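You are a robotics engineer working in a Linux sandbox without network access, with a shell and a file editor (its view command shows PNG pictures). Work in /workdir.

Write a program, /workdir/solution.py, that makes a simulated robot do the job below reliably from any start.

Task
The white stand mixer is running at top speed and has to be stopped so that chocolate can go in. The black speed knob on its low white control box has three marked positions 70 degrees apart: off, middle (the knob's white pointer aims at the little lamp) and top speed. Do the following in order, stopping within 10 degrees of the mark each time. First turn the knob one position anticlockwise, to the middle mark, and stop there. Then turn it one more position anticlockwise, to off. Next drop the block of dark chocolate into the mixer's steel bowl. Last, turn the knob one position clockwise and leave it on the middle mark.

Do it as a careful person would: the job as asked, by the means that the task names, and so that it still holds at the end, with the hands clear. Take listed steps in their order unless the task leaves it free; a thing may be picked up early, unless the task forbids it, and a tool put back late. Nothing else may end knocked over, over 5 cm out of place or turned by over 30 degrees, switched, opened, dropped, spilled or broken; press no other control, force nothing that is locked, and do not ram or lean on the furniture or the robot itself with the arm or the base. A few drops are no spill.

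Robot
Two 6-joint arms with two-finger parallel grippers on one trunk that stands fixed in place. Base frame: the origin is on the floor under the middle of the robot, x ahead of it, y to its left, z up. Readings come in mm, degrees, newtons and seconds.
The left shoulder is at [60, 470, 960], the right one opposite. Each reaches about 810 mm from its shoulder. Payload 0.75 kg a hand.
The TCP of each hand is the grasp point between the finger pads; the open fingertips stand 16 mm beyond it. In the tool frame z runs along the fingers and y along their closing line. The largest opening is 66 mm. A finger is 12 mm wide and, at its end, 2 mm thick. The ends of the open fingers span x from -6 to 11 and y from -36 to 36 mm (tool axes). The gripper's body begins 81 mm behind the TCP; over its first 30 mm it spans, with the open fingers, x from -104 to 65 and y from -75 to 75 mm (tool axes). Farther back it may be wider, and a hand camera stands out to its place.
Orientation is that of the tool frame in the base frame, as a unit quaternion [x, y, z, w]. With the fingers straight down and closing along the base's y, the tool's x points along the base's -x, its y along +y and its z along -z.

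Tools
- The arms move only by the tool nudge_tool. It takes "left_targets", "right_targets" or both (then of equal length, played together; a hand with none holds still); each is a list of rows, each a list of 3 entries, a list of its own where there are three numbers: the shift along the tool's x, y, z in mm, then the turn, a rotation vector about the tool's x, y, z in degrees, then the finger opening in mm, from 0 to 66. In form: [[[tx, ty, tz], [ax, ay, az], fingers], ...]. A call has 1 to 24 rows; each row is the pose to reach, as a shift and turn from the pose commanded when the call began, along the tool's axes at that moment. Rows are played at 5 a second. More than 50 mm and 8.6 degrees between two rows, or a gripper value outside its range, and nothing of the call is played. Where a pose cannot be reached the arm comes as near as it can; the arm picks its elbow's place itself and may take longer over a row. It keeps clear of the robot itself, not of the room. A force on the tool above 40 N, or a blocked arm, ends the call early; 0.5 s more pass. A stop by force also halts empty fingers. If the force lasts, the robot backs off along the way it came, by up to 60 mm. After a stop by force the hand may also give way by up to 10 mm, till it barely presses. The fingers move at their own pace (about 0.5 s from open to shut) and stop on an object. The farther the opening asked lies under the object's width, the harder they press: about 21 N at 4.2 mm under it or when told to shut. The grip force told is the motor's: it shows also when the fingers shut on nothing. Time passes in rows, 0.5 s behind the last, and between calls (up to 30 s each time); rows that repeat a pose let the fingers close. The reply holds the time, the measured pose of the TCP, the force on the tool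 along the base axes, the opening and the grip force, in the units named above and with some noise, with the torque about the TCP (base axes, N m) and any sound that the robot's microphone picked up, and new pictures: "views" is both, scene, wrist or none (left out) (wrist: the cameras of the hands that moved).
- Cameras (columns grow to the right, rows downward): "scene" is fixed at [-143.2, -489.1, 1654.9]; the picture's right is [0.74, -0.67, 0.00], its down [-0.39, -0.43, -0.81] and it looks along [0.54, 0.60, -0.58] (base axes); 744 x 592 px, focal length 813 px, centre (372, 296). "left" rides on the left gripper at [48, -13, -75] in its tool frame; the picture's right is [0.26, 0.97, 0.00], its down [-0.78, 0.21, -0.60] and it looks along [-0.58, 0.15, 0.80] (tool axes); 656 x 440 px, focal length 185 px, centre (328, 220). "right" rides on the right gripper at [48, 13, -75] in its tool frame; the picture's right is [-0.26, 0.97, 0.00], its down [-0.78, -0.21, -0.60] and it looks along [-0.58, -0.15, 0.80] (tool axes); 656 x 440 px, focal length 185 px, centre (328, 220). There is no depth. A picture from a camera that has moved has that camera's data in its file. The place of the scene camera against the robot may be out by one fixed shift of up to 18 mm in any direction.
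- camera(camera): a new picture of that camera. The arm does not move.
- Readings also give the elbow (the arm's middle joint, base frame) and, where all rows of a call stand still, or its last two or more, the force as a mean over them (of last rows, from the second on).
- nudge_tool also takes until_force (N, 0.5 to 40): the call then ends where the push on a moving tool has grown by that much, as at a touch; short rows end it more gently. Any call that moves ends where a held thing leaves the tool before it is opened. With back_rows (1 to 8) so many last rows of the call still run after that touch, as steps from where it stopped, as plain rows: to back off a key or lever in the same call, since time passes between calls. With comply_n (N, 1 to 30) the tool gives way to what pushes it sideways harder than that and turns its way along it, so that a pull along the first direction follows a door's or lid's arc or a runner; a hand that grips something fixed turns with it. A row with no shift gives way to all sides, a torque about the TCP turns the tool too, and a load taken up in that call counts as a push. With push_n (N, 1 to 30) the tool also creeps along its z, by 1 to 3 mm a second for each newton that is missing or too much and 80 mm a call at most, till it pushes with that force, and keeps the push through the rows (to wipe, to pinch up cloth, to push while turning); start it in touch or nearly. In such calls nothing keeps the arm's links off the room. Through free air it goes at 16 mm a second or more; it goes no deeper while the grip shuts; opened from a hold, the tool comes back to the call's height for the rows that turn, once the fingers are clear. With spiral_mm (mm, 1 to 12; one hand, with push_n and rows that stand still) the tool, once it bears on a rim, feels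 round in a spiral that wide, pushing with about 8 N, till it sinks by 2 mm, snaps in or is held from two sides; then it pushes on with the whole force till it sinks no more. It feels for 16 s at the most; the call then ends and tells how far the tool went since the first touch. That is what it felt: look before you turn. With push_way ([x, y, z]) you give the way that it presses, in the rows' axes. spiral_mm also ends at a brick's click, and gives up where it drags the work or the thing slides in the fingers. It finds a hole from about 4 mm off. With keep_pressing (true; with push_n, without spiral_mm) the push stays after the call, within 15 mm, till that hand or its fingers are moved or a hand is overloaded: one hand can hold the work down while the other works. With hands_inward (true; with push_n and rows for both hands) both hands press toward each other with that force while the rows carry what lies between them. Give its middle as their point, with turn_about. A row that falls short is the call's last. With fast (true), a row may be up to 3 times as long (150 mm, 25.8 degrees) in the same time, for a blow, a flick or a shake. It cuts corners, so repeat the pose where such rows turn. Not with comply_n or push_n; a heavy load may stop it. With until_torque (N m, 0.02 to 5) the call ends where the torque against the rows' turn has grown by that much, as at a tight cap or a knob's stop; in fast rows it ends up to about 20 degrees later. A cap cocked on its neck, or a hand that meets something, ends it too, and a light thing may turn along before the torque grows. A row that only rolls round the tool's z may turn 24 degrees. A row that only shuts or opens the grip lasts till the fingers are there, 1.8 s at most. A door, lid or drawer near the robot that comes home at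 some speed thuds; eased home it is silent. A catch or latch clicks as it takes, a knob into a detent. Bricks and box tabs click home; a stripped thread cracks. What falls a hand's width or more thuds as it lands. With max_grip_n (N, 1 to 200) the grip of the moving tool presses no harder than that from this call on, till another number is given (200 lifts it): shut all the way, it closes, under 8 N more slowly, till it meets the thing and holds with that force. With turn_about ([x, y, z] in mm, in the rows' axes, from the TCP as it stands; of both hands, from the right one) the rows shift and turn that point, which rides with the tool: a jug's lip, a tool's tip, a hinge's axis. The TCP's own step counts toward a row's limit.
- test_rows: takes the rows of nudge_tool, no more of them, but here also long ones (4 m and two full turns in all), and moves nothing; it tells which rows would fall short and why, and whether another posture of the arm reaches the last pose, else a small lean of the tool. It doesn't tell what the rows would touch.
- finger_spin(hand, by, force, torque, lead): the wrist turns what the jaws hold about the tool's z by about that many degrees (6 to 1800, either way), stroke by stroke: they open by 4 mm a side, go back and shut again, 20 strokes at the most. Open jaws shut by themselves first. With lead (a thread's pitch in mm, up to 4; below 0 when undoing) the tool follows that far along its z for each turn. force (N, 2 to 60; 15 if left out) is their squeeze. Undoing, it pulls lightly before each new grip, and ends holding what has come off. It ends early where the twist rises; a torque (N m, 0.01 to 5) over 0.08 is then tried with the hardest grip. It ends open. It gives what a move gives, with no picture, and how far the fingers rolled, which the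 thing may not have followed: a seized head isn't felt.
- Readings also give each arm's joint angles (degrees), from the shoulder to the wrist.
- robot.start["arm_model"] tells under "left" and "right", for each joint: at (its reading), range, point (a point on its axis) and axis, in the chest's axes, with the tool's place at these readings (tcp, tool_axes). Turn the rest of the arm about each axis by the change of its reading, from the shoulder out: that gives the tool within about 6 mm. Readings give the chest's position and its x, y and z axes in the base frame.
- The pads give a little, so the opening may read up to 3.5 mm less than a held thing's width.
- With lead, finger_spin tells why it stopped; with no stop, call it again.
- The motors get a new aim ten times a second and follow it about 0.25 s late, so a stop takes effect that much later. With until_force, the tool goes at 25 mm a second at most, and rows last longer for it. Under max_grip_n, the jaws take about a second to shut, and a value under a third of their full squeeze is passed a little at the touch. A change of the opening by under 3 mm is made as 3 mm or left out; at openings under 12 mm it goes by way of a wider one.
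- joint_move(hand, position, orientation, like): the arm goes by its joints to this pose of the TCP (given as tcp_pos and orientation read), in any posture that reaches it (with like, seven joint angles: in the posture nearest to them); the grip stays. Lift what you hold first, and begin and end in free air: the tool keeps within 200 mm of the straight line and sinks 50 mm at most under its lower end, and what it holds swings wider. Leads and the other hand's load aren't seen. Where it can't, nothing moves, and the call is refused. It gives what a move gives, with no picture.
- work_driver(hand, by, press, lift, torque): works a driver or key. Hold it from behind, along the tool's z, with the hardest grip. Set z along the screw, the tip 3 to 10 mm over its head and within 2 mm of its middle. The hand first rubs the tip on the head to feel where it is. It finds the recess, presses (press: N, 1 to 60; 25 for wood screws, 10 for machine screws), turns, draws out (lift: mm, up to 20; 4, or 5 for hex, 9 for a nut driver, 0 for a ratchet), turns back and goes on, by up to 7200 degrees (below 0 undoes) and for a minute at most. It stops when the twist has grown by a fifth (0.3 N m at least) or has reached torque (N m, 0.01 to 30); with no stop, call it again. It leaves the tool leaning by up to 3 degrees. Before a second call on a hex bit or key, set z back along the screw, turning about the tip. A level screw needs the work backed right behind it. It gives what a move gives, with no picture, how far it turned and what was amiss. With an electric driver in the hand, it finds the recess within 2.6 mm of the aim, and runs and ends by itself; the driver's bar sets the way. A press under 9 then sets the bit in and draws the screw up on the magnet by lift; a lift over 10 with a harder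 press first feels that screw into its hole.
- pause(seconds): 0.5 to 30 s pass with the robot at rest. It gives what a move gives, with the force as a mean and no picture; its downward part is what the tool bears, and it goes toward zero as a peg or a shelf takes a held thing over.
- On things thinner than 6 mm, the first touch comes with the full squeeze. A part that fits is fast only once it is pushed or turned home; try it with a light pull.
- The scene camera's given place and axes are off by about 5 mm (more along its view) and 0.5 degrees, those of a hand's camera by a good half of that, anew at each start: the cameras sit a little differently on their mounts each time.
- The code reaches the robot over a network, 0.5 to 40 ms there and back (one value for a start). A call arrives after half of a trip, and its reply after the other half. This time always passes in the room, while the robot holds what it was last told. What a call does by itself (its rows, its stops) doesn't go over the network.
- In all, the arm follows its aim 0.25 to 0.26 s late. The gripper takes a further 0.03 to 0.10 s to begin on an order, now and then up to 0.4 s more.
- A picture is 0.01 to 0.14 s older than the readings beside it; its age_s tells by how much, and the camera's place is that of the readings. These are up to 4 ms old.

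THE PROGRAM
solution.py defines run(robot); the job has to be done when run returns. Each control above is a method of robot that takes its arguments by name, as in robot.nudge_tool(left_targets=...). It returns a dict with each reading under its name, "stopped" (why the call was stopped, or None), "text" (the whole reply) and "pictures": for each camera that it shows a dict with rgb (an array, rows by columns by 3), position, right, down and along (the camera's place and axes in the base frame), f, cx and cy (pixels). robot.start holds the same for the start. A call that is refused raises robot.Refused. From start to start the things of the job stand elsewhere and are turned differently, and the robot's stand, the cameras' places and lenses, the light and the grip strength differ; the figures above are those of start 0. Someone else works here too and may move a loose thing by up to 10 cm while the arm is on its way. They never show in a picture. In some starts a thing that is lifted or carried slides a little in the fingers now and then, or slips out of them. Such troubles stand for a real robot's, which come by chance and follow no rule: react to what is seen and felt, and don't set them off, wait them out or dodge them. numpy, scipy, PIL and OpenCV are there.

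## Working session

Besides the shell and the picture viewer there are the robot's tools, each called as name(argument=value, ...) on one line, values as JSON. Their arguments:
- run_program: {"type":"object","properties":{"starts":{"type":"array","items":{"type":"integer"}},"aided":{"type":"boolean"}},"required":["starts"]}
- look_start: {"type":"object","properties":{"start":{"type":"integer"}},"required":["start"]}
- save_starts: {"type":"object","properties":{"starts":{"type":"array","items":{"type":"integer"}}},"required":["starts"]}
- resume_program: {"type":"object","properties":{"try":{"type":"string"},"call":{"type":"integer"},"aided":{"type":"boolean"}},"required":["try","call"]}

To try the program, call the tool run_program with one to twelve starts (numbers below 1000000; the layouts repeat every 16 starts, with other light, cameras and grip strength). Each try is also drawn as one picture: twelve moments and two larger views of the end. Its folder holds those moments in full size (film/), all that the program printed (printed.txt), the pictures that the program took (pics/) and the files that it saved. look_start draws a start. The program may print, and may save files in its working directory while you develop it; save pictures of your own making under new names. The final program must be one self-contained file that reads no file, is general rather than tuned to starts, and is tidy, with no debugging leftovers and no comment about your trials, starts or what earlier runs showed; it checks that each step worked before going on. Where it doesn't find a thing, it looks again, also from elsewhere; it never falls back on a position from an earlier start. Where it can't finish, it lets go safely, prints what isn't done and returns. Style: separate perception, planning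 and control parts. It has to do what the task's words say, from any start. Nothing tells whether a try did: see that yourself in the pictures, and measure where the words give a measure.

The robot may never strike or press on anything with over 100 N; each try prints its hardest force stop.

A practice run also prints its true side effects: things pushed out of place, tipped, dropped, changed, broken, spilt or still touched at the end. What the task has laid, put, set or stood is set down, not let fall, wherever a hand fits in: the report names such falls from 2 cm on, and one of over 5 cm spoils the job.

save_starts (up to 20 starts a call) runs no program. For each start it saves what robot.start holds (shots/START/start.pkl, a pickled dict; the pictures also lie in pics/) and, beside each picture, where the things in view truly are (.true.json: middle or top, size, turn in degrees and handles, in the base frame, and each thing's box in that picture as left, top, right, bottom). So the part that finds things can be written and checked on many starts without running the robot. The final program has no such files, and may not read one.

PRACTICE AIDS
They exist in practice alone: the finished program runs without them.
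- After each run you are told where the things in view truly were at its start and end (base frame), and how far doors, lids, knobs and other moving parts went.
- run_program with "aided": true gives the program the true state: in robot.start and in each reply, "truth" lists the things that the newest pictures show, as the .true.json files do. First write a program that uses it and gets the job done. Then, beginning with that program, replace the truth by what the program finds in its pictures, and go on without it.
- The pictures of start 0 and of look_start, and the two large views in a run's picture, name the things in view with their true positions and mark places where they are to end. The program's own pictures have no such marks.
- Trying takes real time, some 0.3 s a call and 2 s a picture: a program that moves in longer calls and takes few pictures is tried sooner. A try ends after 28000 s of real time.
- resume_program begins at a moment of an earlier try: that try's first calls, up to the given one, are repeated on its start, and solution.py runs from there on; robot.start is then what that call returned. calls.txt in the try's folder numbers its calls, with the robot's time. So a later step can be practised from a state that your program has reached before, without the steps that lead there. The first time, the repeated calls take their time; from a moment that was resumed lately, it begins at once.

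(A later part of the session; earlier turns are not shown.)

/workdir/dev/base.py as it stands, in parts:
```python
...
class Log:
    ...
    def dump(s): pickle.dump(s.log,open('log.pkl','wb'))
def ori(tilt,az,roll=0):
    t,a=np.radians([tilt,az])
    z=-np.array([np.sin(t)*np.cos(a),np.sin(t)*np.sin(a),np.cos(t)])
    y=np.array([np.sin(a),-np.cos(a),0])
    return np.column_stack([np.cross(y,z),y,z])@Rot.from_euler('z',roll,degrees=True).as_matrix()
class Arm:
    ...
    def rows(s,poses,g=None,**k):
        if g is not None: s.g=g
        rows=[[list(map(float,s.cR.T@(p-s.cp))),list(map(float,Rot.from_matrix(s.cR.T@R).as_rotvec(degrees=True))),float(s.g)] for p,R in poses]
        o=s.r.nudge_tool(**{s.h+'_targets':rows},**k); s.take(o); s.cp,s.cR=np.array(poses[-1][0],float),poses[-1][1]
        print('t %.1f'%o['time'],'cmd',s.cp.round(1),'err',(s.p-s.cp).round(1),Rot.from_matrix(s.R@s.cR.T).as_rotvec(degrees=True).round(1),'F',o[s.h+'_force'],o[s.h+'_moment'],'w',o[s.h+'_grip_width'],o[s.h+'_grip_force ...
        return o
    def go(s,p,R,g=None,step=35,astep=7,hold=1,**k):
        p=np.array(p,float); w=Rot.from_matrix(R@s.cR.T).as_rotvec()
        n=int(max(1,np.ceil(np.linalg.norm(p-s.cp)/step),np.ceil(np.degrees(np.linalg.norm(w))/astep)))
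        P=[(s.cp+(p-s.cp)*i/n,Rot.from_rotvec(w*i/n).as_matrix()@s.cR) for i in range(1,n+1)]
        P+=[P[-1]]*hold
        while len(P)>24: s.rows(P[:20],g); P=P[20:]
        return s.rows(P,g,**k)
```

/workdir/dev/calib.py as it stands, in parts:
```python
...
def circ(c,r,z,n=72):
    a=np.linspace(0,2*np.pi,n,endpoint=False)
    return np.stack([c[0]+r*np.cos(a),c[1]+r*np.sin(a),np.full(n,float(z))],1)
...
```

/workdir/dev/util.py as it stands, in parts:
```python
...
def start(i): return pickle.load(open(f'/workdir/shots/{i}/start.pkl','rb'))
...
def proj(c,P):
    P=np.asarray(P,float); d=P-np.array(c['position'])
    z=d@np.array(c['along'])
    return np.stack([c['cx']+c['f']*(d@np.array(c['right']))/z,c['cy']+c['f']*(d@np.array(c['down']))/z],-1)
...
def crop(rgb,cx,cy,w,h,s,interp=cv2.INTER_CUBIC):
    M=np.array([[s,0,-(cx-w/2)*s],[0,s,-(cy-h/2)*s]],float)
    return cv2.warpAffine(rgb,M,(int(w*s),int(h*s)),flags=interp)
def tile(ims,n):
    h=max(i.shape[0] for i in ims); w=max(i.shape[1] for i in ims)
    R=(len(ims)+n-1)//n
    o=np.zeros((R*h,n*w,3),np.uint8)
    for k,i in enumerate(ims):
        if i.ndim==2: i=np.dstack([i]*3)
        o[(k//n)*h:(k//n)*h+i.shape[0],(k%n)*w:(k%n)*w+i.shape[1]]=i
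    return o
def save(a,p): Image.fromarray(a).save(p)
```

View /workdir/dev/a.png

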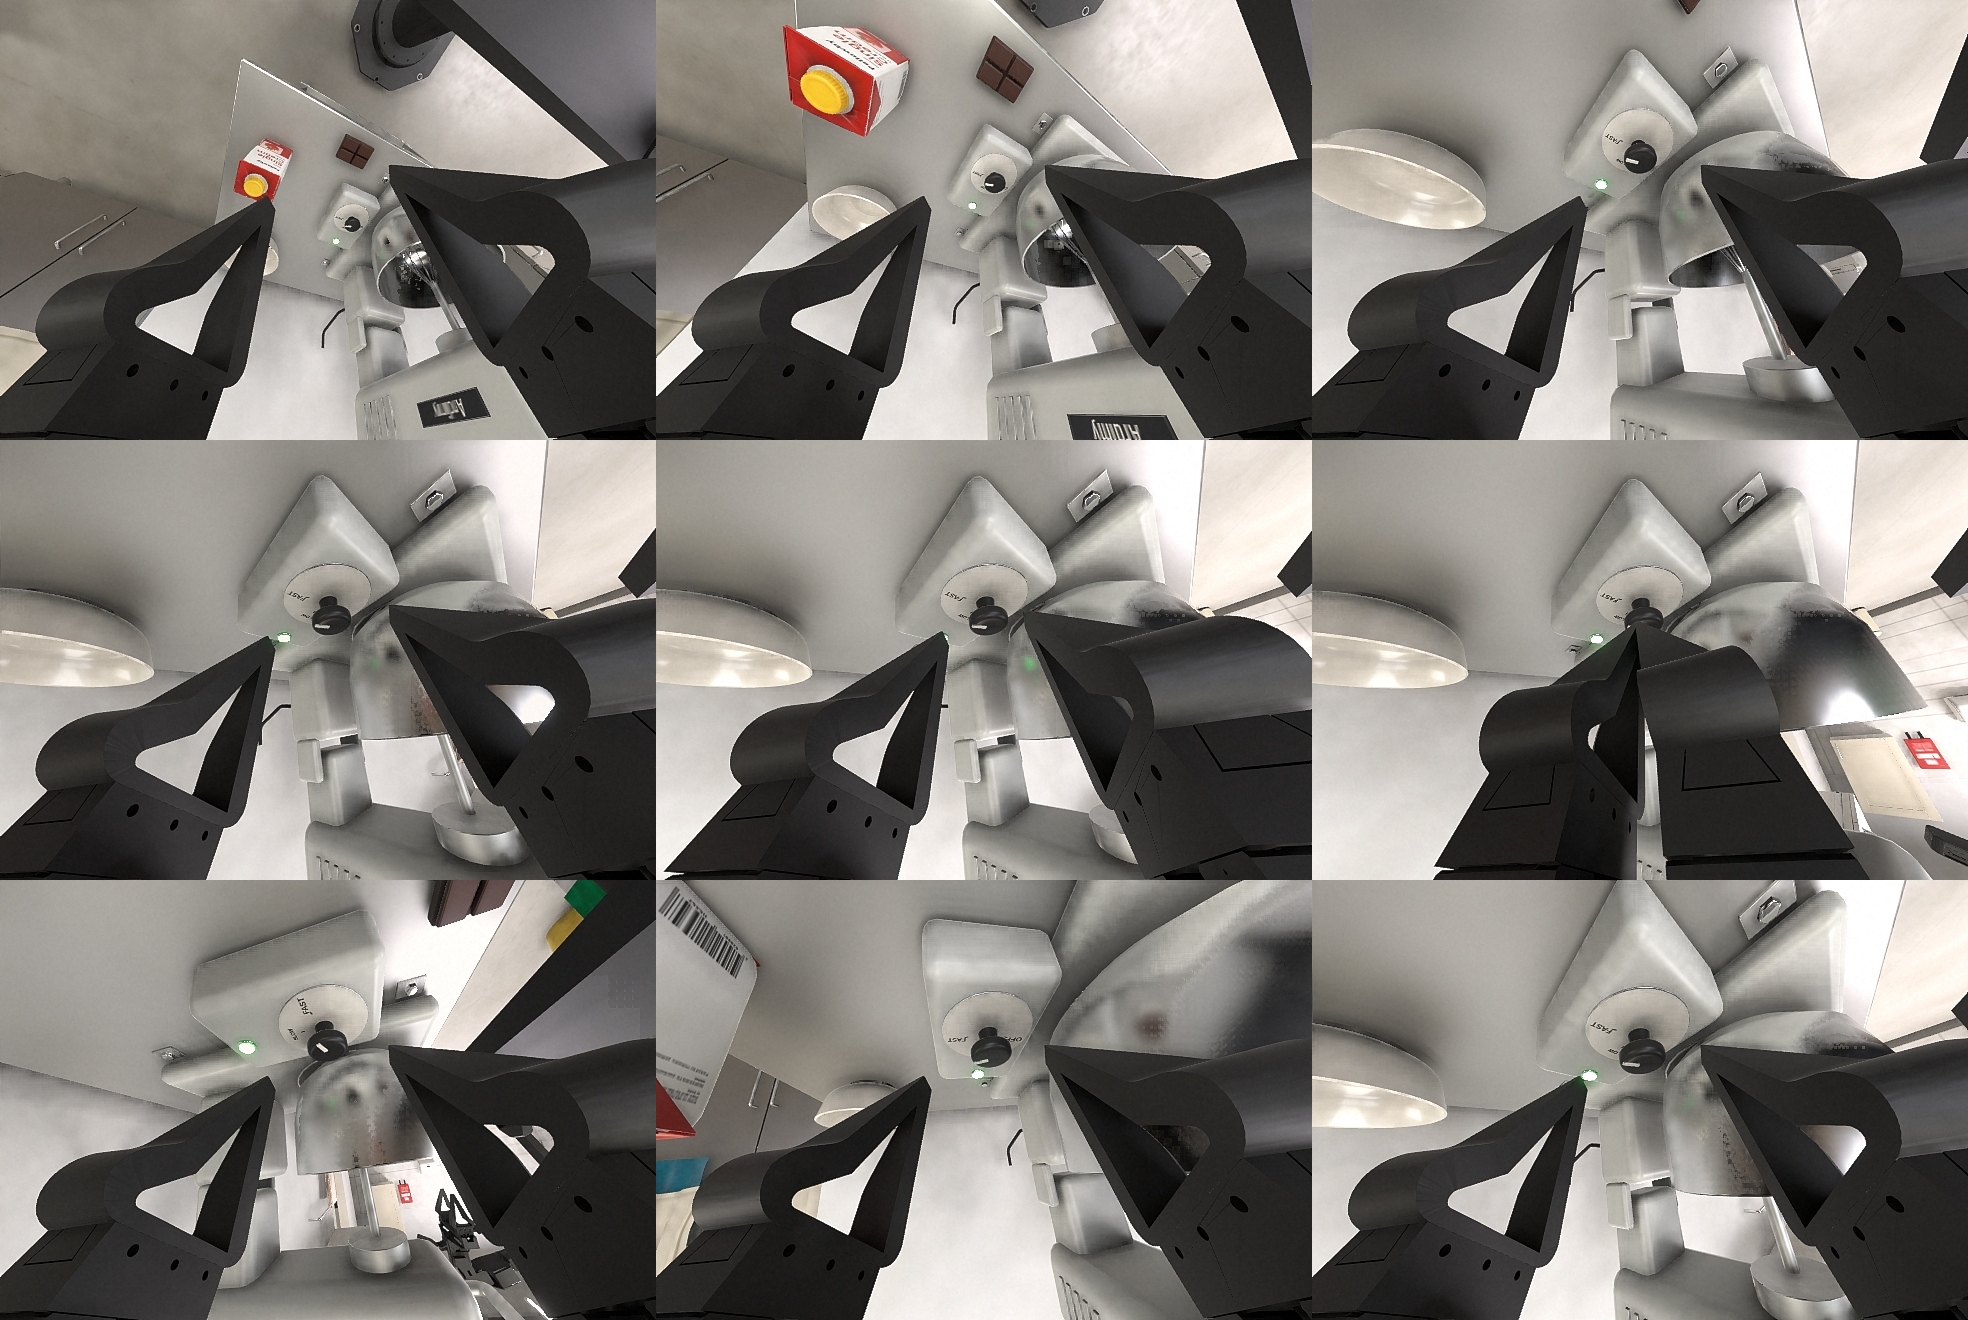

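View /workdir/dev/b.png

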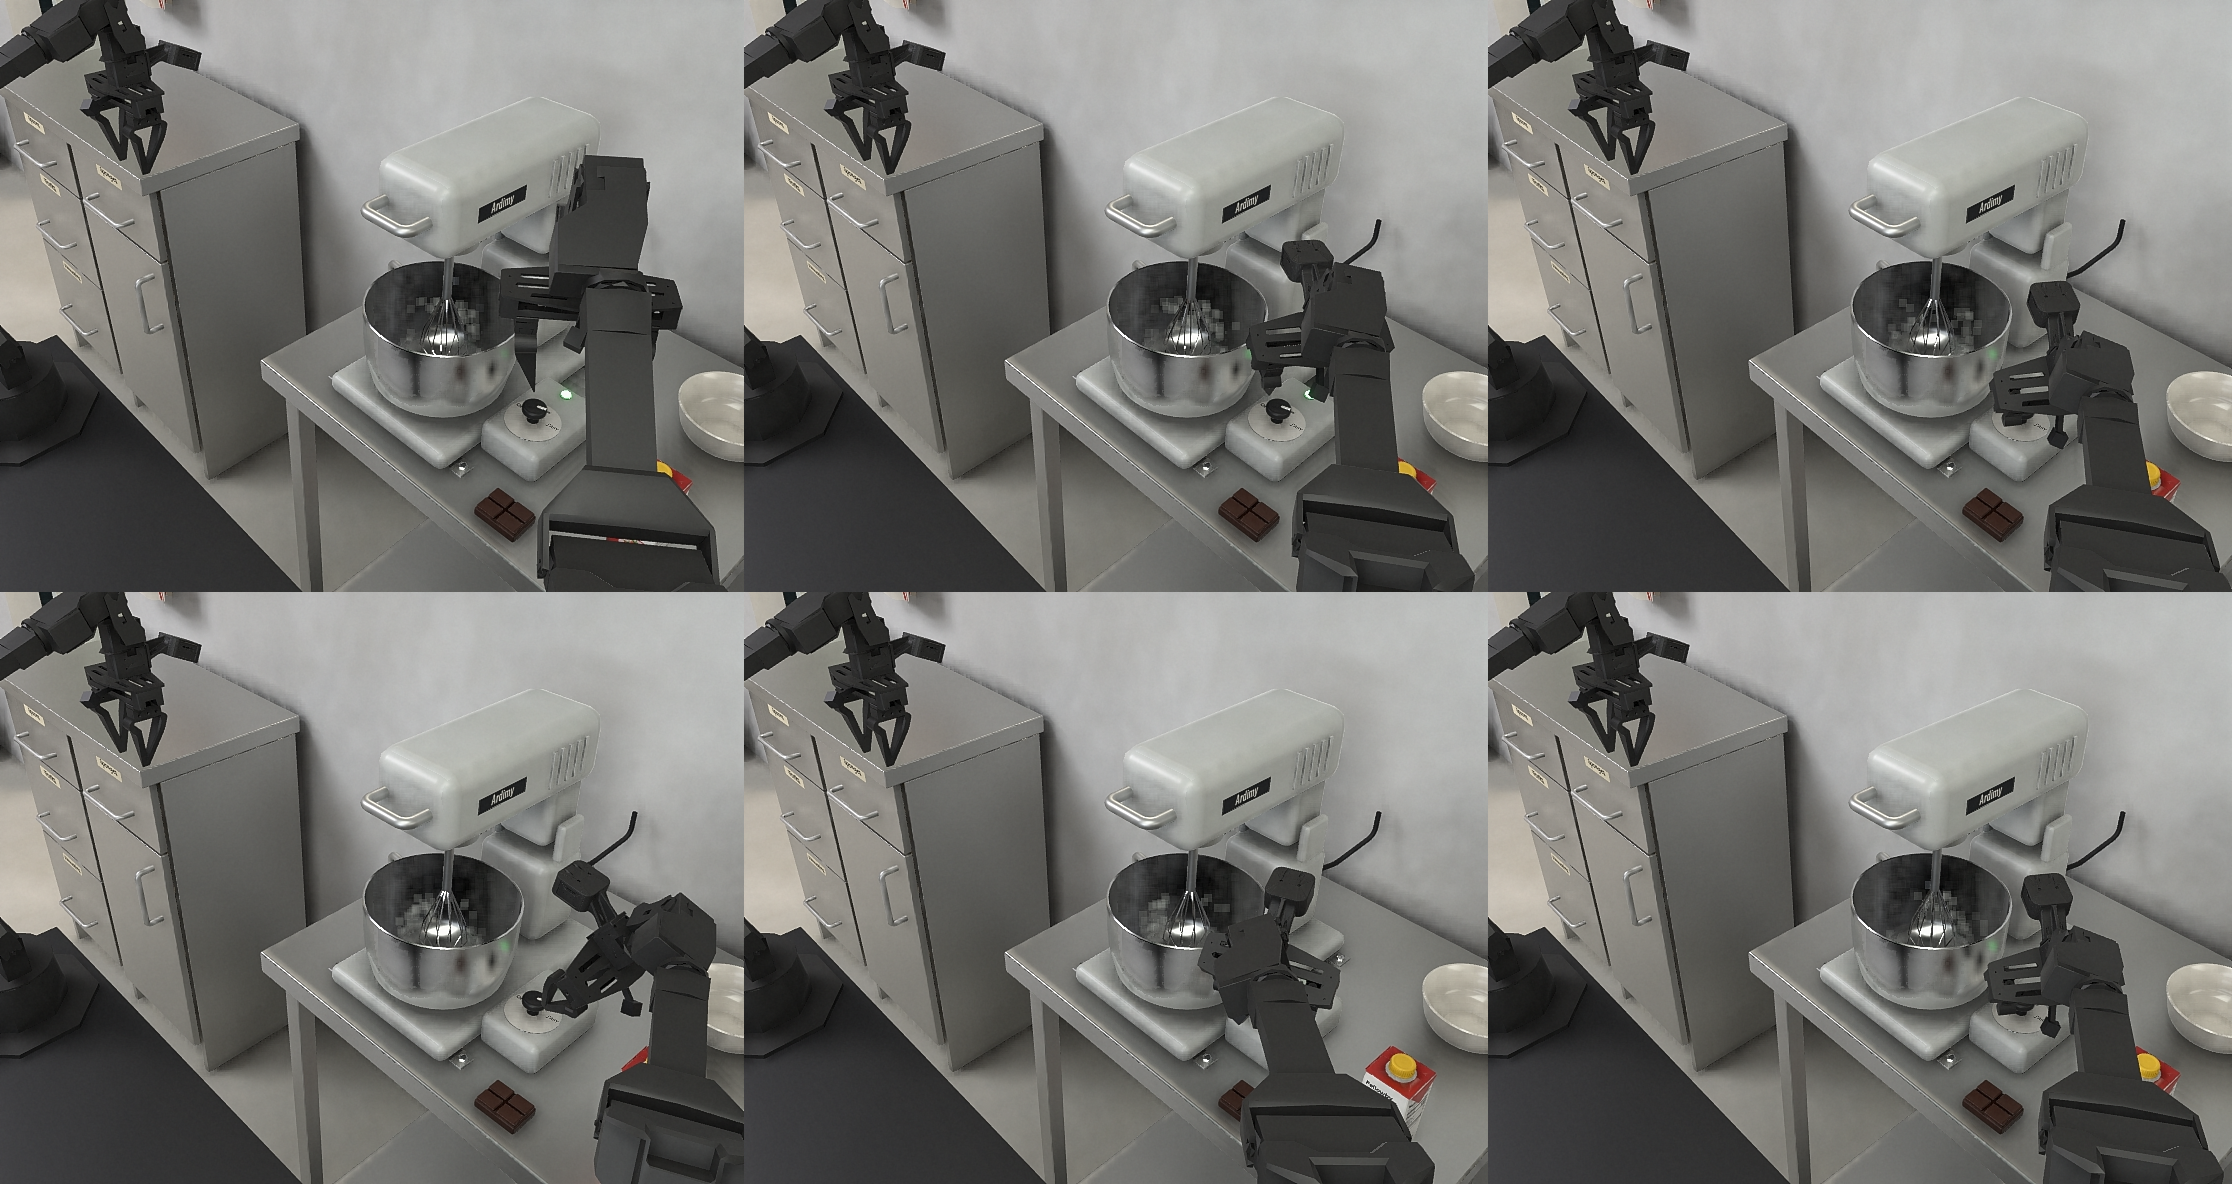

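```bash
cd /workdir/dev; python3 -c "
from util import *
L=pickle.load(open('../runs/002_start0/log.pkl','rb'))
ims=[o['pictures']['right']['rgb'] for n,k,o in L[1:] if 'right' in o['pictures']]
g=lambda a:(255*(a/255.)**0.7).astype(np.uint8)
save(tile([g(crop(ims[i],325,160,180,140,5)) for i in (2,7,9,5)],2),'a.png')
print(L[-1][2]['truth'])
"
```

```text
[{'name': 'cream mixer speed dial', 'centre': [520.0, -75.0, 928.0], 'handles': [[520.0, -75.0, 932.0]], 'moves': 'turns', 'axis': [0.0, 0.0, -1.0], 'pivot': [520.0, -75.0, 910.0], 'now': 140.0, 'shut_open': [0.0, 140.0]}, {'name': 'chocolate block', 'centre': [409.0, -128.0, 868.0], 'size': [60.0, 44.0, 17.0], 'yaw': -89.0, 'tilt': 0, 'foot_top_z': [860.0, 877.0]}, {'name': 'cream mixer bowl', 'centre': [504.0, 93.0, 958.0], 'size': [254.0, 208.0, 135.0], 'yaw': -106.0, 'tilt': 0, 'foot_top_z': [890.0, 1025.0], 'handles': [[537.0, 207.0, 978.0]]}, {'name': 'lid', 'centre': [485.0, -260.0, 991.0], 'size': [27.0, 27.0, 11.0], 'yaw': -90.0, 'tilt': 0, 'foot_top_z': [985.0, 996.0]}, {'name': 'single cream carton', 'centre': [485.0, -260.0, 926.0], 'size': [57.0, 57.0, 133.0], 'yaw': -90.0, 'tilt': 0, 'foot_top_z': [860.0, 993.0]}, {'name': 'cream mixer whisk', 'centre': [515.0, 80.0, 962.0], 'moves': 'turns', 'axis': [0.0, 0.0, 1.0], 'pivot': [515.0, 80.0, 1110.0], 'now': 35445.8, 'shut_open': [0.0, 360.0]}, {'name': 'cream dish', 'centre': [725.0, -240.0, 891.0], 'size': [140.0, 136.0, 61.0], 'yaw': -90.0, 'tilt': 0, 'foot_top_z': [860.0, 921.0]}, {'name': 'cream mixer head', 'centre': [601.0, 80.0, 1169.0], 'handles': [[399.0, 80.0, 1185.0]], 'moves': 'turns', 'axis': [0.0, 1.0, 0.0], 'pivot': [700.0, 80.0, 1060.0], 'now': -0.0, 'shut_open': [0.0, 58.0]}]
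```

View /workdir/dev/a.png

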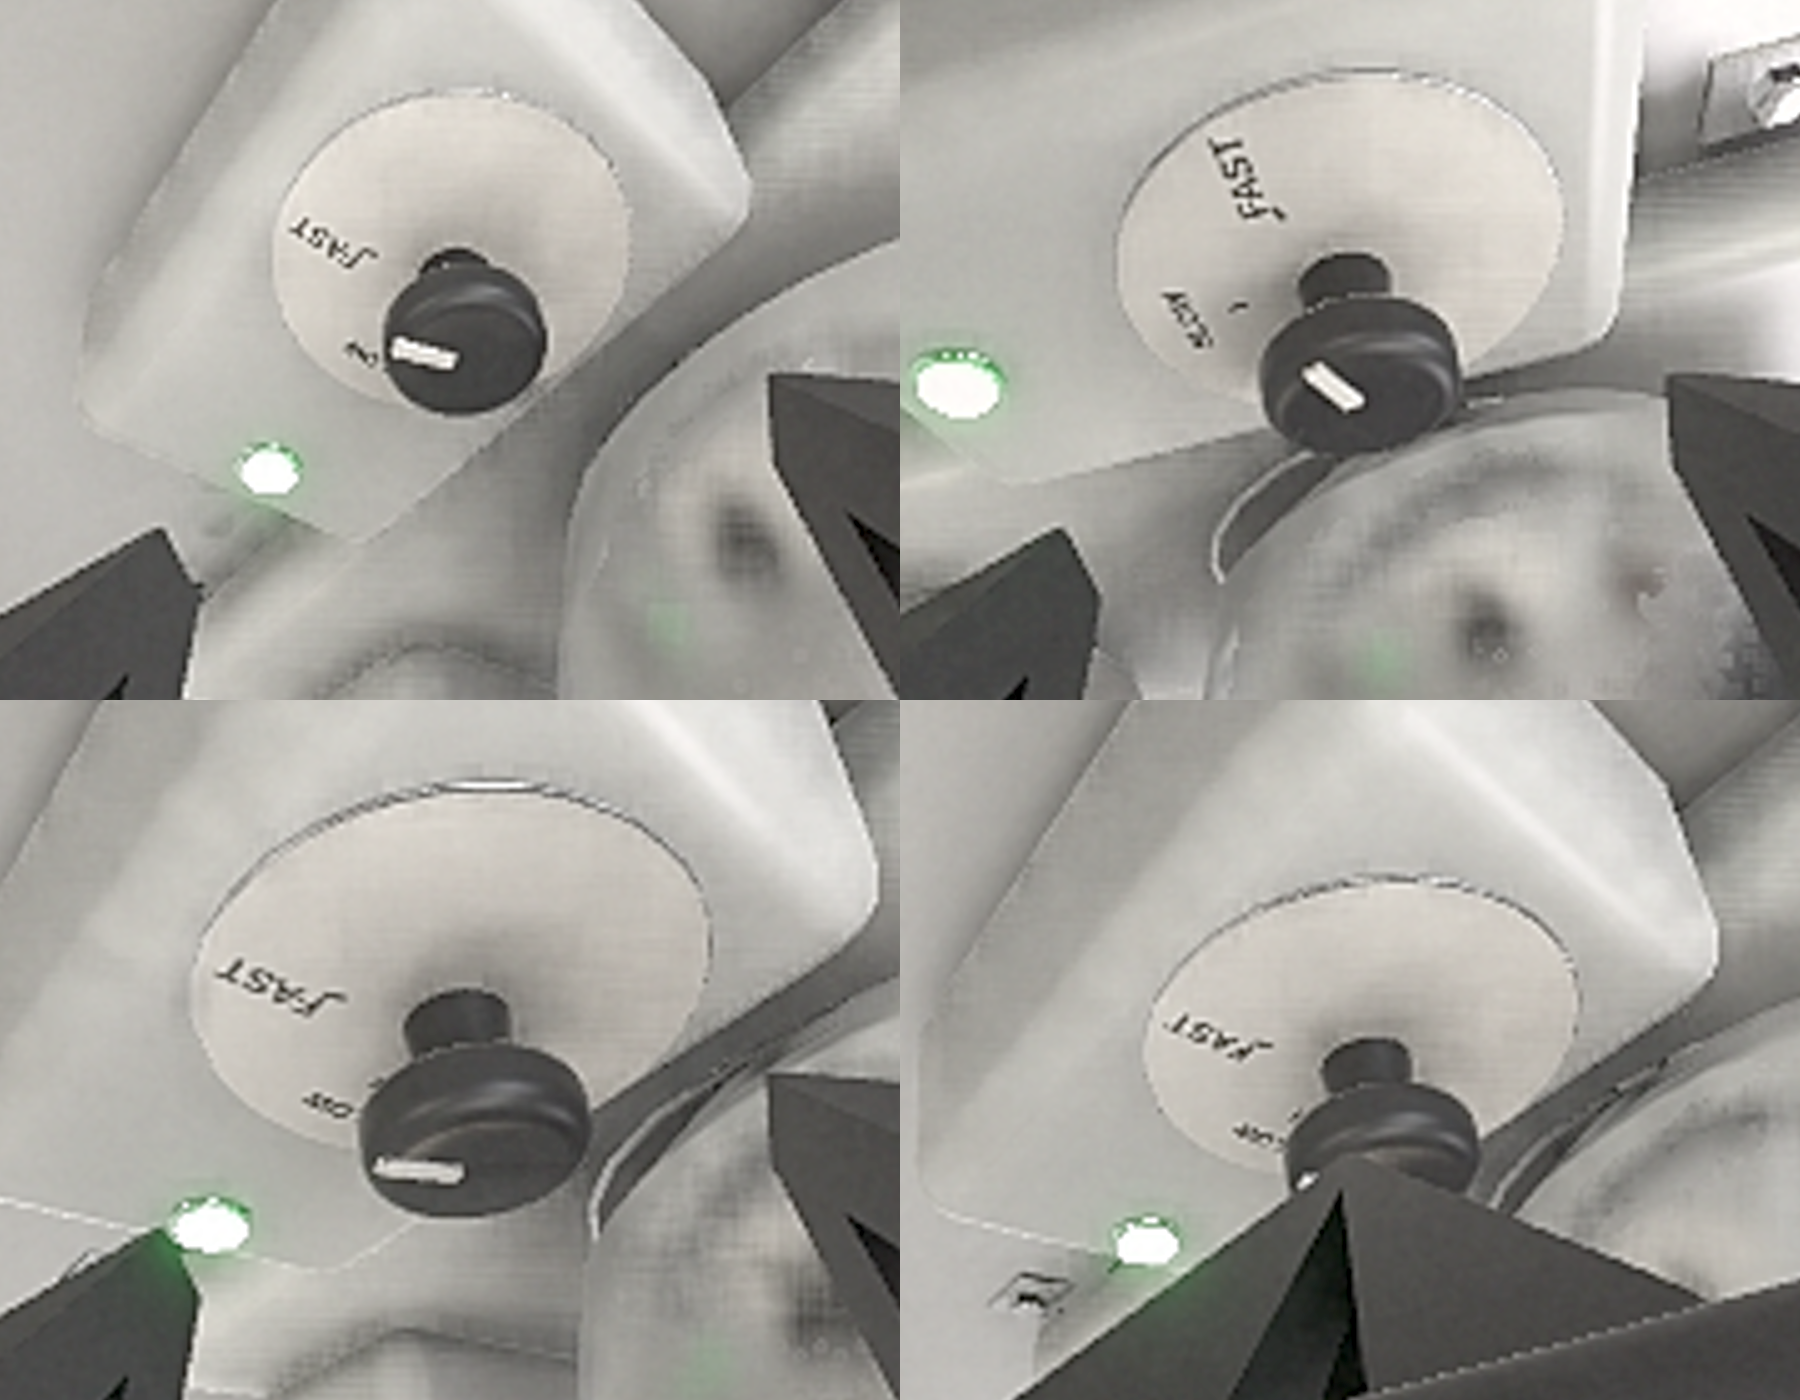

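```bash
cd /workdir/dev; cat > t1.py <<'E'
from calib import *
from scipy.ndimage import map_coordinates, gaussian_filter
L=pickle.load(open('../runs/002_start0/log.pkl','rb'))
P=[(o['pictures']['right'],o) for n,k,o in L[1:] if 'right' in o['pictures']]
K=np.array([520,-75,0.])
ims=[]
for j in (0,1,2,3,7,8,9):
    c,o=P[j]; S=5
    u=proj(c,K+[10,0,920])
    R=Rot.from_quat(o['right_orientation']).as_matrix(); p=np.array(o['right_tcp_pos'])
    print(j,(R.T@(c['position']-p)).round(1),(R.T@c['along']).round(3),(R.T@c['right']).round(3),c['age_s'])
    im=crop(c['rgb'],u[0],u[1],160,130,3)
    off=u-[80,65]
    for Q in (circ(K,35,909),circ(K,15,937),circ(K,15,927),circ(K+[70,0,0],6,912)):
        cv2.polylines(im,[((proj(c,Q)-0.5-off)*3*16).astype(np.int32)],True,(255,0,0),1,cv2.LINE_AA,4)
    for y in(-33,33):
        Q=p+np.array([[-6,y,16],[6,y,16]])@R.T
        cv2.polylines(im,[((proj(c,Q)-0.5-off)*3*16).astype(np.int32)],True,(0,255,255),1,cv2.LINE_AA,4)
    ims.append(im)
save(tile(ims,4),'a.png')
E
python3 t1.py
```

```text
0 [ 49.1  12.  -74.7] [-0.578 -0.152  0.801] [-0.256  0.967 -0.001] 0.02
1 [ 49.5  12.1 -75. ] [-0.578 -0.153  0.801] [-0.255  0.967  0.001] 0.042
2 [ 49.4  12.3 -75.3] [-0.577 -0.153  0.803] [-0.257  0.966 -0.001] 0.031
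3 [ 49.3  12.1 -75.9] [-0.578 -0.153  0.802] [-0.255  0.967  0.   ] 0.019
7 [ 49.3  13.  -75.3] [-0.578 -0.154  0.802] [-0.256  0.967  0.001] 0.03
8 [ 48.6  11.3 -75.1] [-0.578 -0.151  0.802] [-0.255  0.967 -0.002] 0.024
9 [ 49.   12.1 -75.5] [-0.577 -0.153  0.802] [-0.256  0.967  0.001] 0.024
```

View /workdir/dev/a.png

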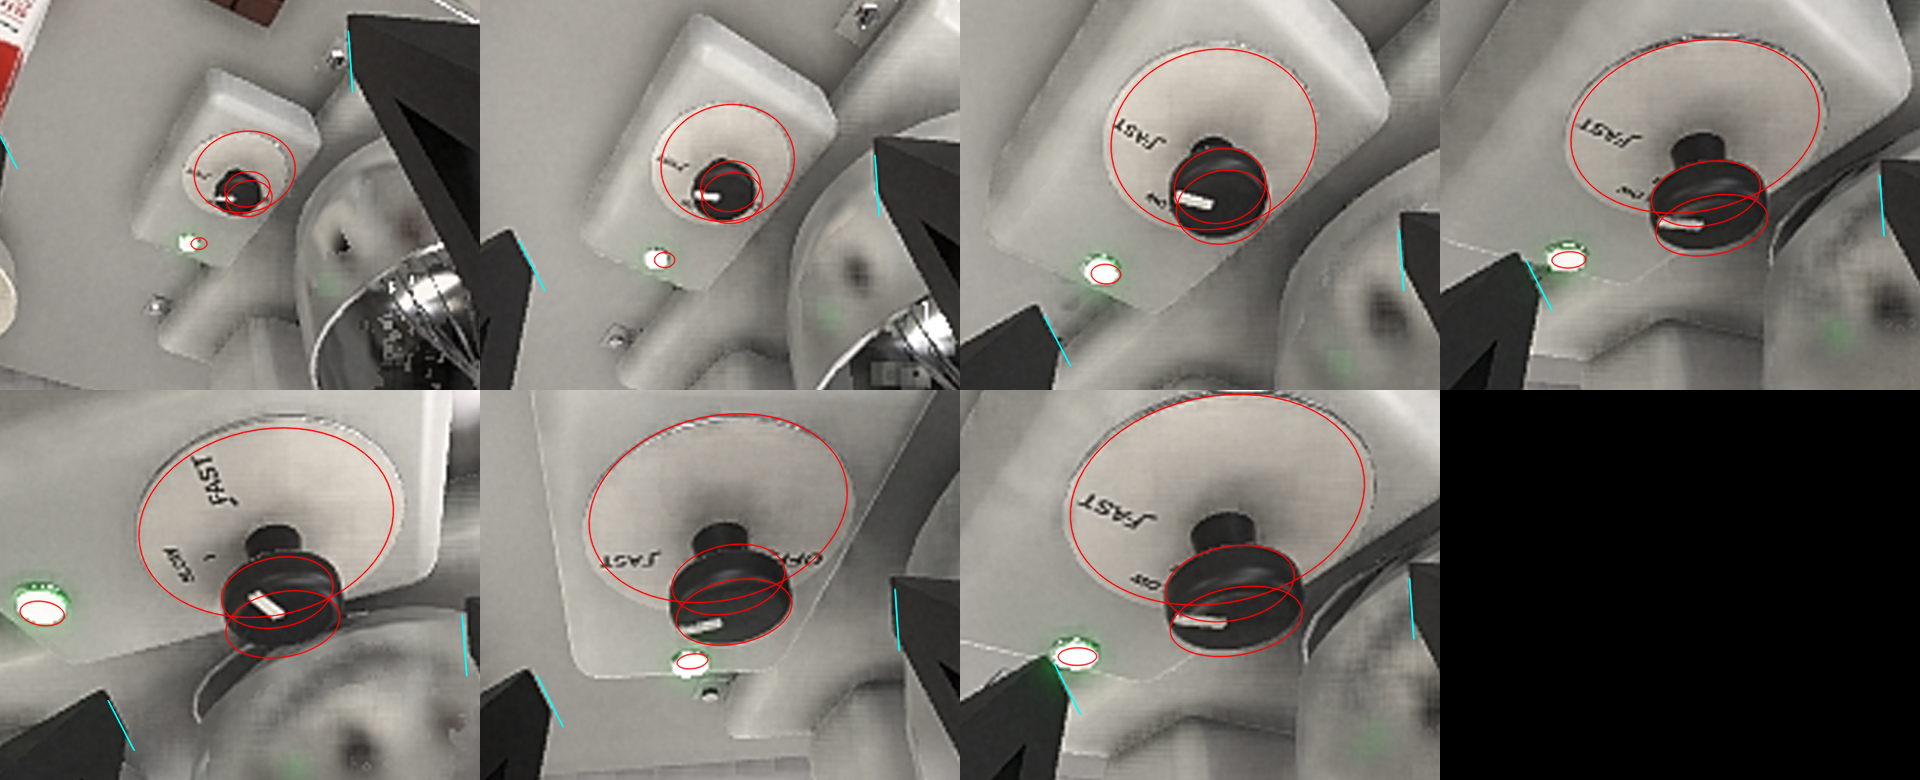

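```bash
cd /workdir; sed -i "s/if not l.startswith(('left_','right_','time','chest'))/if not l.startswith(('left_','right_','time','chest','right joints'))/" dev/base.py; cat dev/base.py > solution.py; cat >> solution.py <<'E'
def run(robot):
    r=Log(robot); a=Arm(r)
    T={t['name']:t for t in robot.start['truth']}
    K=np.array(T['cream mixer speed dial']['handles'][0])
    def now():
        o=r.camera(camera='right')
        print('   knob',[(t['name'][-5:],t['now']) for t in o['truth'] if 'dial' in t['name'] or 'whisk' in t['name']])
    def fix(p):
        for i in range(3):
            e=p-a.p
            if np.linalg.norm(e)<1.5: break
            a.go(a.cp+e,a.cR)
    def stroke(az0,az1,th=35):
        R=ori(th,az0); a.go(K-R[:,2]*45,R,g=50); fix(K-R[:,2]*45)
        a.go(a.cp+R[:,2]*30,R,step=10); fix(K-R[:,2]*15)
        a.go(a.cp+R[:,2]*12,R,step=6); fix(K-R[:,2]*3)
        now()
        a.go(a.cp,R,g=0,hold=4); now()
        n=int(round(abs(az1-az0)/12))
        for az in np.linspace(az0,az1,n+1)[1:]:
            a.go(a.cp,ori(th,az),astep=4); now()
        a.go(a.cp,a.cR,g=50,hold=4); now()
        a.go(a.cp-a.cR[:,2]*45,a.cR,g=50,step=15); now()
    try:
        a.go([K[0]-140,K[1]-120,1150],ori(0,-140))
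        R=ori(35,-150); a.go(K-R[:,2]*100,R)
        stroke(-150,-126)
        stroke(-150,-102)
        stroke(-160,-80)
        stroke(-90,-150)
    finally: r.dump()
E
```

```text
(no output)
```

run_program(starts=[0], aided=true)

```text
start 0: the program ran to its end; ended at 97 s after 107 calls; force stops 0; side effects: none; picture: runs/003_start0/film.png
truly, at the start (base frame, mm): cream mixer speed dial middle [520.0, -75.0, 928.0], turned to 140.0 degrees (shut 0.0, open 140.0); chocolate block middle [409.0, -128.0, 868.0], turned -89.0 degrees; cream mixer bowl middle [504.0, 93.0, 958.0], turned -106.0 degrees; lid middle [485.0, -260.0, 991.0], turned -90.0 degrees; single cream carton middle [485.0, -260.0, 926.0], turned -90.0 degrees
truly, at the end (base frame, mm): cream mixer speed dial middle [520.0, -75.0, 928.0], turned to 57.4 degrees (shut 0.0, open 140.0); chocolate block middle [409.0, -128.0, 868.0], turned -89.0 degrees; cream mixer bowl middle [509.0, 101.0, 958.0], turned -104.0 degrees; cream mixer whisk middle [515.0, 80.0, 962.0], turned to 86722.2 degrees (shut 0.0, open 360.0); single cream carton middle [485.0, -260.0, 926.0], turned -90.0 degrees; lid middle [485.0, -260.0, 991.0], turned -90.0 degrees; cream dish middle [725.0, -240.0, 891.0], turned -90.0 degrees; cream mixer head middle [601.0, 80.0, 1169.0], turned to -0.0 degrees (shut 0.0, open 58.0)
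truly, parts that move: cream mixer speed dial turns from 0 (shut) to 140 (open) degrees: 140 at the start, -0 to 140 on the way, 57.4 at the end; cream mixer head turns from 0 (shut) to 58 (open) degrees: -0 at the start, -0 to -0 on the way, -0 at the end; cream mixer whisk turns from 0 (shut) to 360 (open) degrees: 13526.4 at the start, 13526.4 to 86722.2 on the way, 86722.2 at the end
t 81.0 cmd [520.2 -81.9 944.3] err [-1.  -1.4 -4. ] [-0.8  0.4 -0.1] F [-17.6, -10.5, -1.6] [-0.1, -0.03, 0.02] w 50.2 0.2 q [30.8, 40.2, 0.0, 58.4, 32.0, 66.1, -68.3] None []
t 82.0 cmd [521.  -82.2 948.3] err [-0.8  0.  -3.9] [-0.6  0.1  0.1] F [-22.5, -12.8, -2.8] [0.17, -0.24, -0.14] w 50.2 0.1 q [30.8, 40.4, 0.0, 57.5, 32.0, 66.7, -68.3] None []
t 83.3 cmd [521.  -75.4 938.5] err [-0.3 -2.8 -4.4] [-0.8  0.3  0.1] F [-18.7, -13.0, -1.1] [-0.1, 0.25, 0.22] w 50.2 0.1 q [31.2, 41.5, 0.0, 57.3, 32.0, 65.9, -68.2] None []
t 84.2 cmd [520.3 -73.9 938.9] err [-0.4 -1.8 -4.3] [-0.7  0.4  0. ] F [-19.9, -13.3, -2.0] [0.04, 0.18, 0.1] w 50.2 0.0 q [31.4, 41.7, 0.0, 56.9, 32.0, 65.9, -67.9] None []
   knob [(' dial', 0.0), ('whisk', 82230.2)]
t 86.0 cmd [520.3 -73.9 938.9] err [-0.9 -1.  -4.7] [-0.8  0.3  0.3] F [-15.7, -11.5, 0.9] [-0.02, -0.27, -0.2] w 31.2 21.0 q [31.5, 41.8, 0.0, 56.8, 31.9, 66.0, -67.9] None []
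   knob [(' dial', 0.8), ('whisk', 82230.2)]
t 87.5 cmd [520.3 -73.9 938.9] err [-0.7 -0.5 -5.1] [-0.8  0.4  1.2] F [11.8, 4.8, 7.5] [-0.14, 0.28, 0.32] w 31.0 20.6 q [33.0, 37.6, 0.0, 64.3, 29.1, 56.8, -57.8] None []
   knob [(' dial', 10.8), ('whisk', 82230.2)]
t 89.1 cmd [520.3 -73.9 938.9] err [-0.3  0.7 -6.2] [-0.5  0.3  1.1] F [9.9, 5.0, 8.6] [-0.2, 0.29, 0.29] w 29.4 17.6 q [35.1, 34.5, 0.0, 70.2, 23.9, 47.9, -43.9] None []
   knob [(' dial', 21.0), ('whisk', 82230.2)]
t 90.4 cmd [520.3 -73.9 938.9] err [ 0.   0.8 -6. ] [-0.8  0.5  0.8] F [8.5, 6.1, 8.2] [-0.13, 0.43, 0.23] w 29.4 17.4 q [37.7, 32.6, 0.0, 73.3, 13.9, 42.2, -24.8] None []
   knob [(' dial', 33.3), ('whisk', 82230.2)]
t 91.8 cmd [520.3 -73.9 938.9] err [ 0.4  0.7 -5.5] [-0.6  0.1  0.3] F [10.3, 9.4, 6.6] [-0.14, 0.47, 0.09] w 29.4 17.6 q [40.5, 31.5, 0.0, 75.2, 1.3, 38.8, -2.7] None []
   knob [(' dial', 45.5), ('whisk', 82829.9)]
t 93.3 cmd [520.3 -73.9 938.9] err [ 0.1  0.3 -5. ] [-0.3 -0.   0.3] F [-5.1, -7.6, 0.2] [0.58, -0.11, 0.22] w 29.4 17.9 q [43.2, 31.7, 0.0, 74.9, -12.0, 39.8, 19.7] None []
   knob [(' dial', 57.4), ('whisk', 83931.9)]
t 95.9 cmd [520.3 -73.9 938.9] err [-0.1  0.5 -5.2] [-0.3 -0.   0.2] F [1.6, 1.4, 0.0] [0.08, -0.15, 0.02] w 50.4 0.0 q [43.2, 31.8, 0.0, 74.9, -11.8, 39.8, 19.6] None []
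   knob [(' dial', 57.4), ('whisk', 85761.5)]
t 97.3 cmd [497.9 -86.8 975.7] err [  3.5   1.4 -21. ] [-1.6  1.1  0.1] F [16.6, 12.4, -1.7] [0.16, -0.31, 0.14] w 50.4 0.1 q [43.8, 27.0, 0.0, 78.2, -11.8, 43.0, 19.7] None []
   knob [(' dial', 57.4), ('whisk', 86715.1)]
```

```bash
cd /workdir/dev; python3 -c "
from util import *
L=pickle.load(open('../runs/003_start0/log.pkl','rb'))
from scipy.spatial.transform import Rotation as Rot
for i,(n,k,o) in enumerate(L):
    if n!='camera': continue
    T={t['name']:t for t in o['truth']}
    R=Rot.from_quat(o['right_orientation']).as_matrix()
    az=np.degrees(np.arctan2(R[0,1],-R[1,1]))
    p=L[i-1][2]
    print(i,'az %.1f'%az,'knob',T['cream mixer speed dial']['now'],o['right_tcp_pos'],'w',o['right_grip_width'],T['cream mixer bowl']['centre'] if 'cream mixer bowl' in T else None,[l for l in p['text'].split('\n') if not l.startswith(('left_','right_','time','chest','right joints'))])
ims=[o['pictures']['right']['rgb'] for n,k,o in L[1:] if n=='camera']
save(tile([crop(ims[i],328,200,300,260,1.6) for i in (0,1,3,4,16,20,22,24)],4),'a.png')
"
```

```text
Traceback (most recent call last):
  File "<string>", line 8, in <module>
    R=Rot.from_quat(o['right_orientation']).as_matrix()
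                    ~^^^^^^^^^^^^^^^^^^^^^
KeyError: 'right_orientation'
```

View /workdir/dev/a.png

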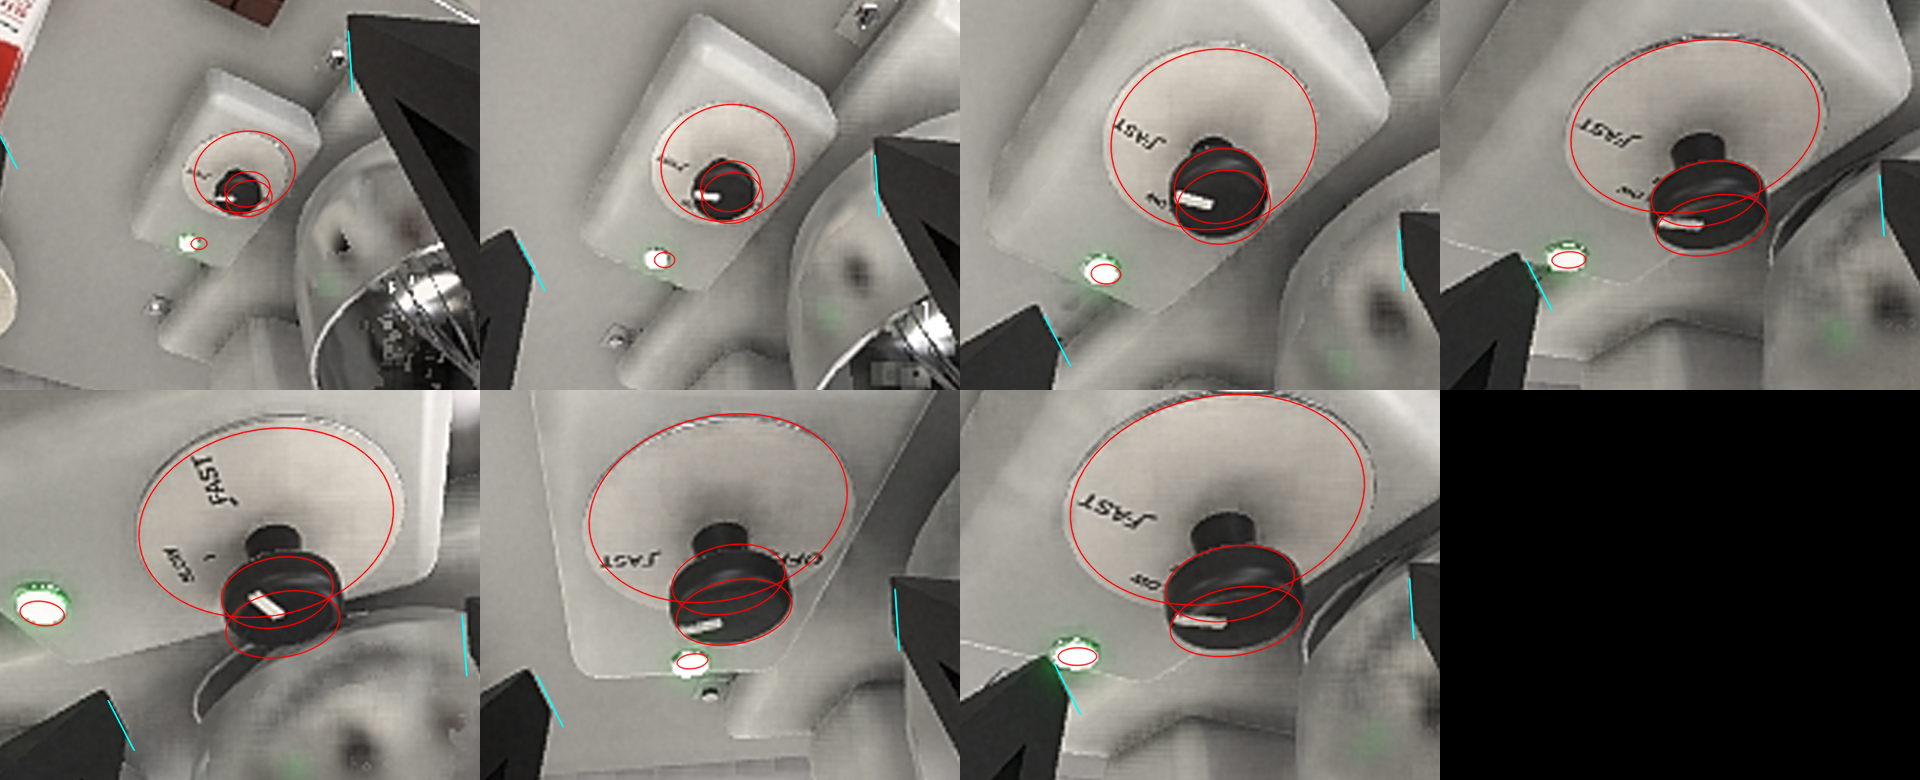

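```bash
cd /workdir/dev; python3 -c "
from util import *
L=pickle.load(open('../runs/003_start0/log.pkl','rb'))
from scipy.spatial.transform import Rotation as Rot
for i,(n,k,o) in enumerate(L):
    if n!='camera': continue
    T={t['name']:t for t in o['truth']}
    p=L[i-1][2]
    R=Rot.from_quat(p['right_orientation']).as_matrix()
    az=np.degrees(np.arctan2(R[0,1],-R[1,1]))
    print(i,'az %.1f'%az,'knob',T['cream mixer speed dial']['now'],p['right_tcp_pos'],'w',p['right_grip_width'],T['cream mixer bowl']['centre'] if 'cream mixer bowl' in T else None,[l for l in p['text'].split('\n') if not l.startswith(('left_','right_','time','chest','right joints'))])
print(o.keys(),o['text'])
ims=[o['pictures']['right']['rgb'] for n,k,o in L[1:] if n=='camera']
save(tile([crop(ims[i],328,200,300,260,1.6) for i in (0,1,3,4,16,20,22,24)],4),'a.png')
"
```

```text
13 az -150.0 knob 140.0 [519.7, -74.3, 936.6] w 50.0 [504.0, 93.0, 958.0] []
15 az -149.8 knob 139.9 [519.8, -74.1, 936.0] w 31.4 [504.0, 93.0, 958.0] []
17 az -137.8 knob 128.1 [519.9, -74.0, 935.6] w 31.4 [504.0, 93.0, 958.0] []
19 az -125.8 knob 116.1 [519.4, -74.2, 935.5] w 31.4 [504.0, 93.0, 958.0] []
21 az -125.9 knob 116.0 [519.2, -73.9, 935.8] w 50.4 [504.0, 93.0, 958.0] []
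23 az -125.9 knob 116.0 [507.3, -95.5, 952.9] w 50.4 [504.0, 93.0, 958.0] []
35 az -149.7 knob 116.0 [520.7, -75.4, 936.0] w 50.4 [504.0, 93.0, 958.0] []
37 az -149.7 knob 115.6 [519.6, -74.2, 935.4] w 31.0 [504.0, 93.0, 958.0] []
39 az -138.1 knob 104.4 [520.1, -74.0, 934.5] w 30.8 [504.0, 93.0, 958.0] []
41 az -126.0 knob 92.4 [519.7, -74.2, 934.4] w 30.8 [504.0, 93.0, 958.0] []
43 az -114.4 knob 80.7 [519.5, -74.2, 934.4] w 30.8 [504.0, 93.0, 958.0] []
45 az -102.1 knob 68.6 [519.5, -74.2, 934.2] w 30.8 [504.0, 93.0, 958.0] []
47 az -102.1 knob 68.5 [518.9, -74.0, 934.1] w 49.8 [504.0, 93.0, 958.0] []
49 az -102.0 knob 68.5 [515.4, -98.2, 950.7] w 49.8 [504.0, 93.0, 958.0] []
60 az -159.8 knob 68.5 [519.2, -76.4, 932.6] w 49.8 [510.0, 100.0, 958.0] []
62 az -159.6 knob 66.9 [518.0, -74.7, 932.3] w 29.4 [509.0, 101.0, 958.0] []
64 az -149.1 knob 56.9 [518.6, -75.1, 931.8] w 29.4 [509.0, 101.0, 958.0] []
66 az -137.4 knob 46.0 [518.7, -75.3, 931.5] w 29.4 [509.0, 101.0, 958.0] []
68 az -125.6 knob 34.1 [518.4, -75.7, 931.4] w 29.4 [509.0, 101.0, 958.0] []
70 az -114.2 knob 22.8 [518.7, -75.9, 931.2] w 29.4 [509.0, 101.0, 958.0] []
72 az -102.6 knob 11.1 [518.8, -75.9, 931.1] w 29.4 [509.0, 101.0, 958.0] []
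74 az -91.2 knob -0.0 [519.3, -76.0, 930.8] w 29.4 [509.0, 101.0, 958.0] []
76 az -81.0 knob -0.0 [519.4, -74.7, 930.5] w 29.1 [509.0, 101.0, 958.0] []
78 az -81.0 knob 0.0 [519.6, -75.0, 930.4] w 50.2 [509.0, 101.0, 958.0] []
80 az -80.0 knob 0.0 [523.9, -99.9, 949.8] w 50.2 [509.0, 101.0, 958.0] []
91 az -90.0 knob 0.0 [519.9, -75.7, 934.6] w 50.2 [509.0, 101.0, 958.0] []
93 az -89.7 knob 0.8 [519.4, -74.9, 934.2] w 31.2 [509.0, 101.0, 958.0] []
95 az -100.8 knob 10.8 [519.6, -74.4, 933.8] w 31.0 [509.0, 101.0, 958.0] []
97 az -112.9 knob 21.0 [520.0, -73.2, 932.7] w 29.4 [509.0, 101.0, 958.0] []
99 az -125.2 knob 33.3 [520.3, -73.1, 932.9] w 29.4 [509.0, 101.0, 958.0] []
101 az -137.7 knob 45.5 [520.7, -73.2, 933.4] w 29.4 [509.0, 101.0, 958.0] []
103 az -149.7 knob 57.4 [520.4, -73.6, 933.9] w 29.4 [509.0, 101.0, 958.0] []
105 az -149.8 knob 57.4 [520.2, -73.4, 933.7] w 50.4 [509.0, 101.0, 958.0] []
107 az -149.8 knob 57.4 [501.4, -85.4, 954.7] w 50.4 [509.0, 101.0, 958.0] []
dict_keys(['stopped', 'text', 'taken', 'truth', 'pictures']) taken
```

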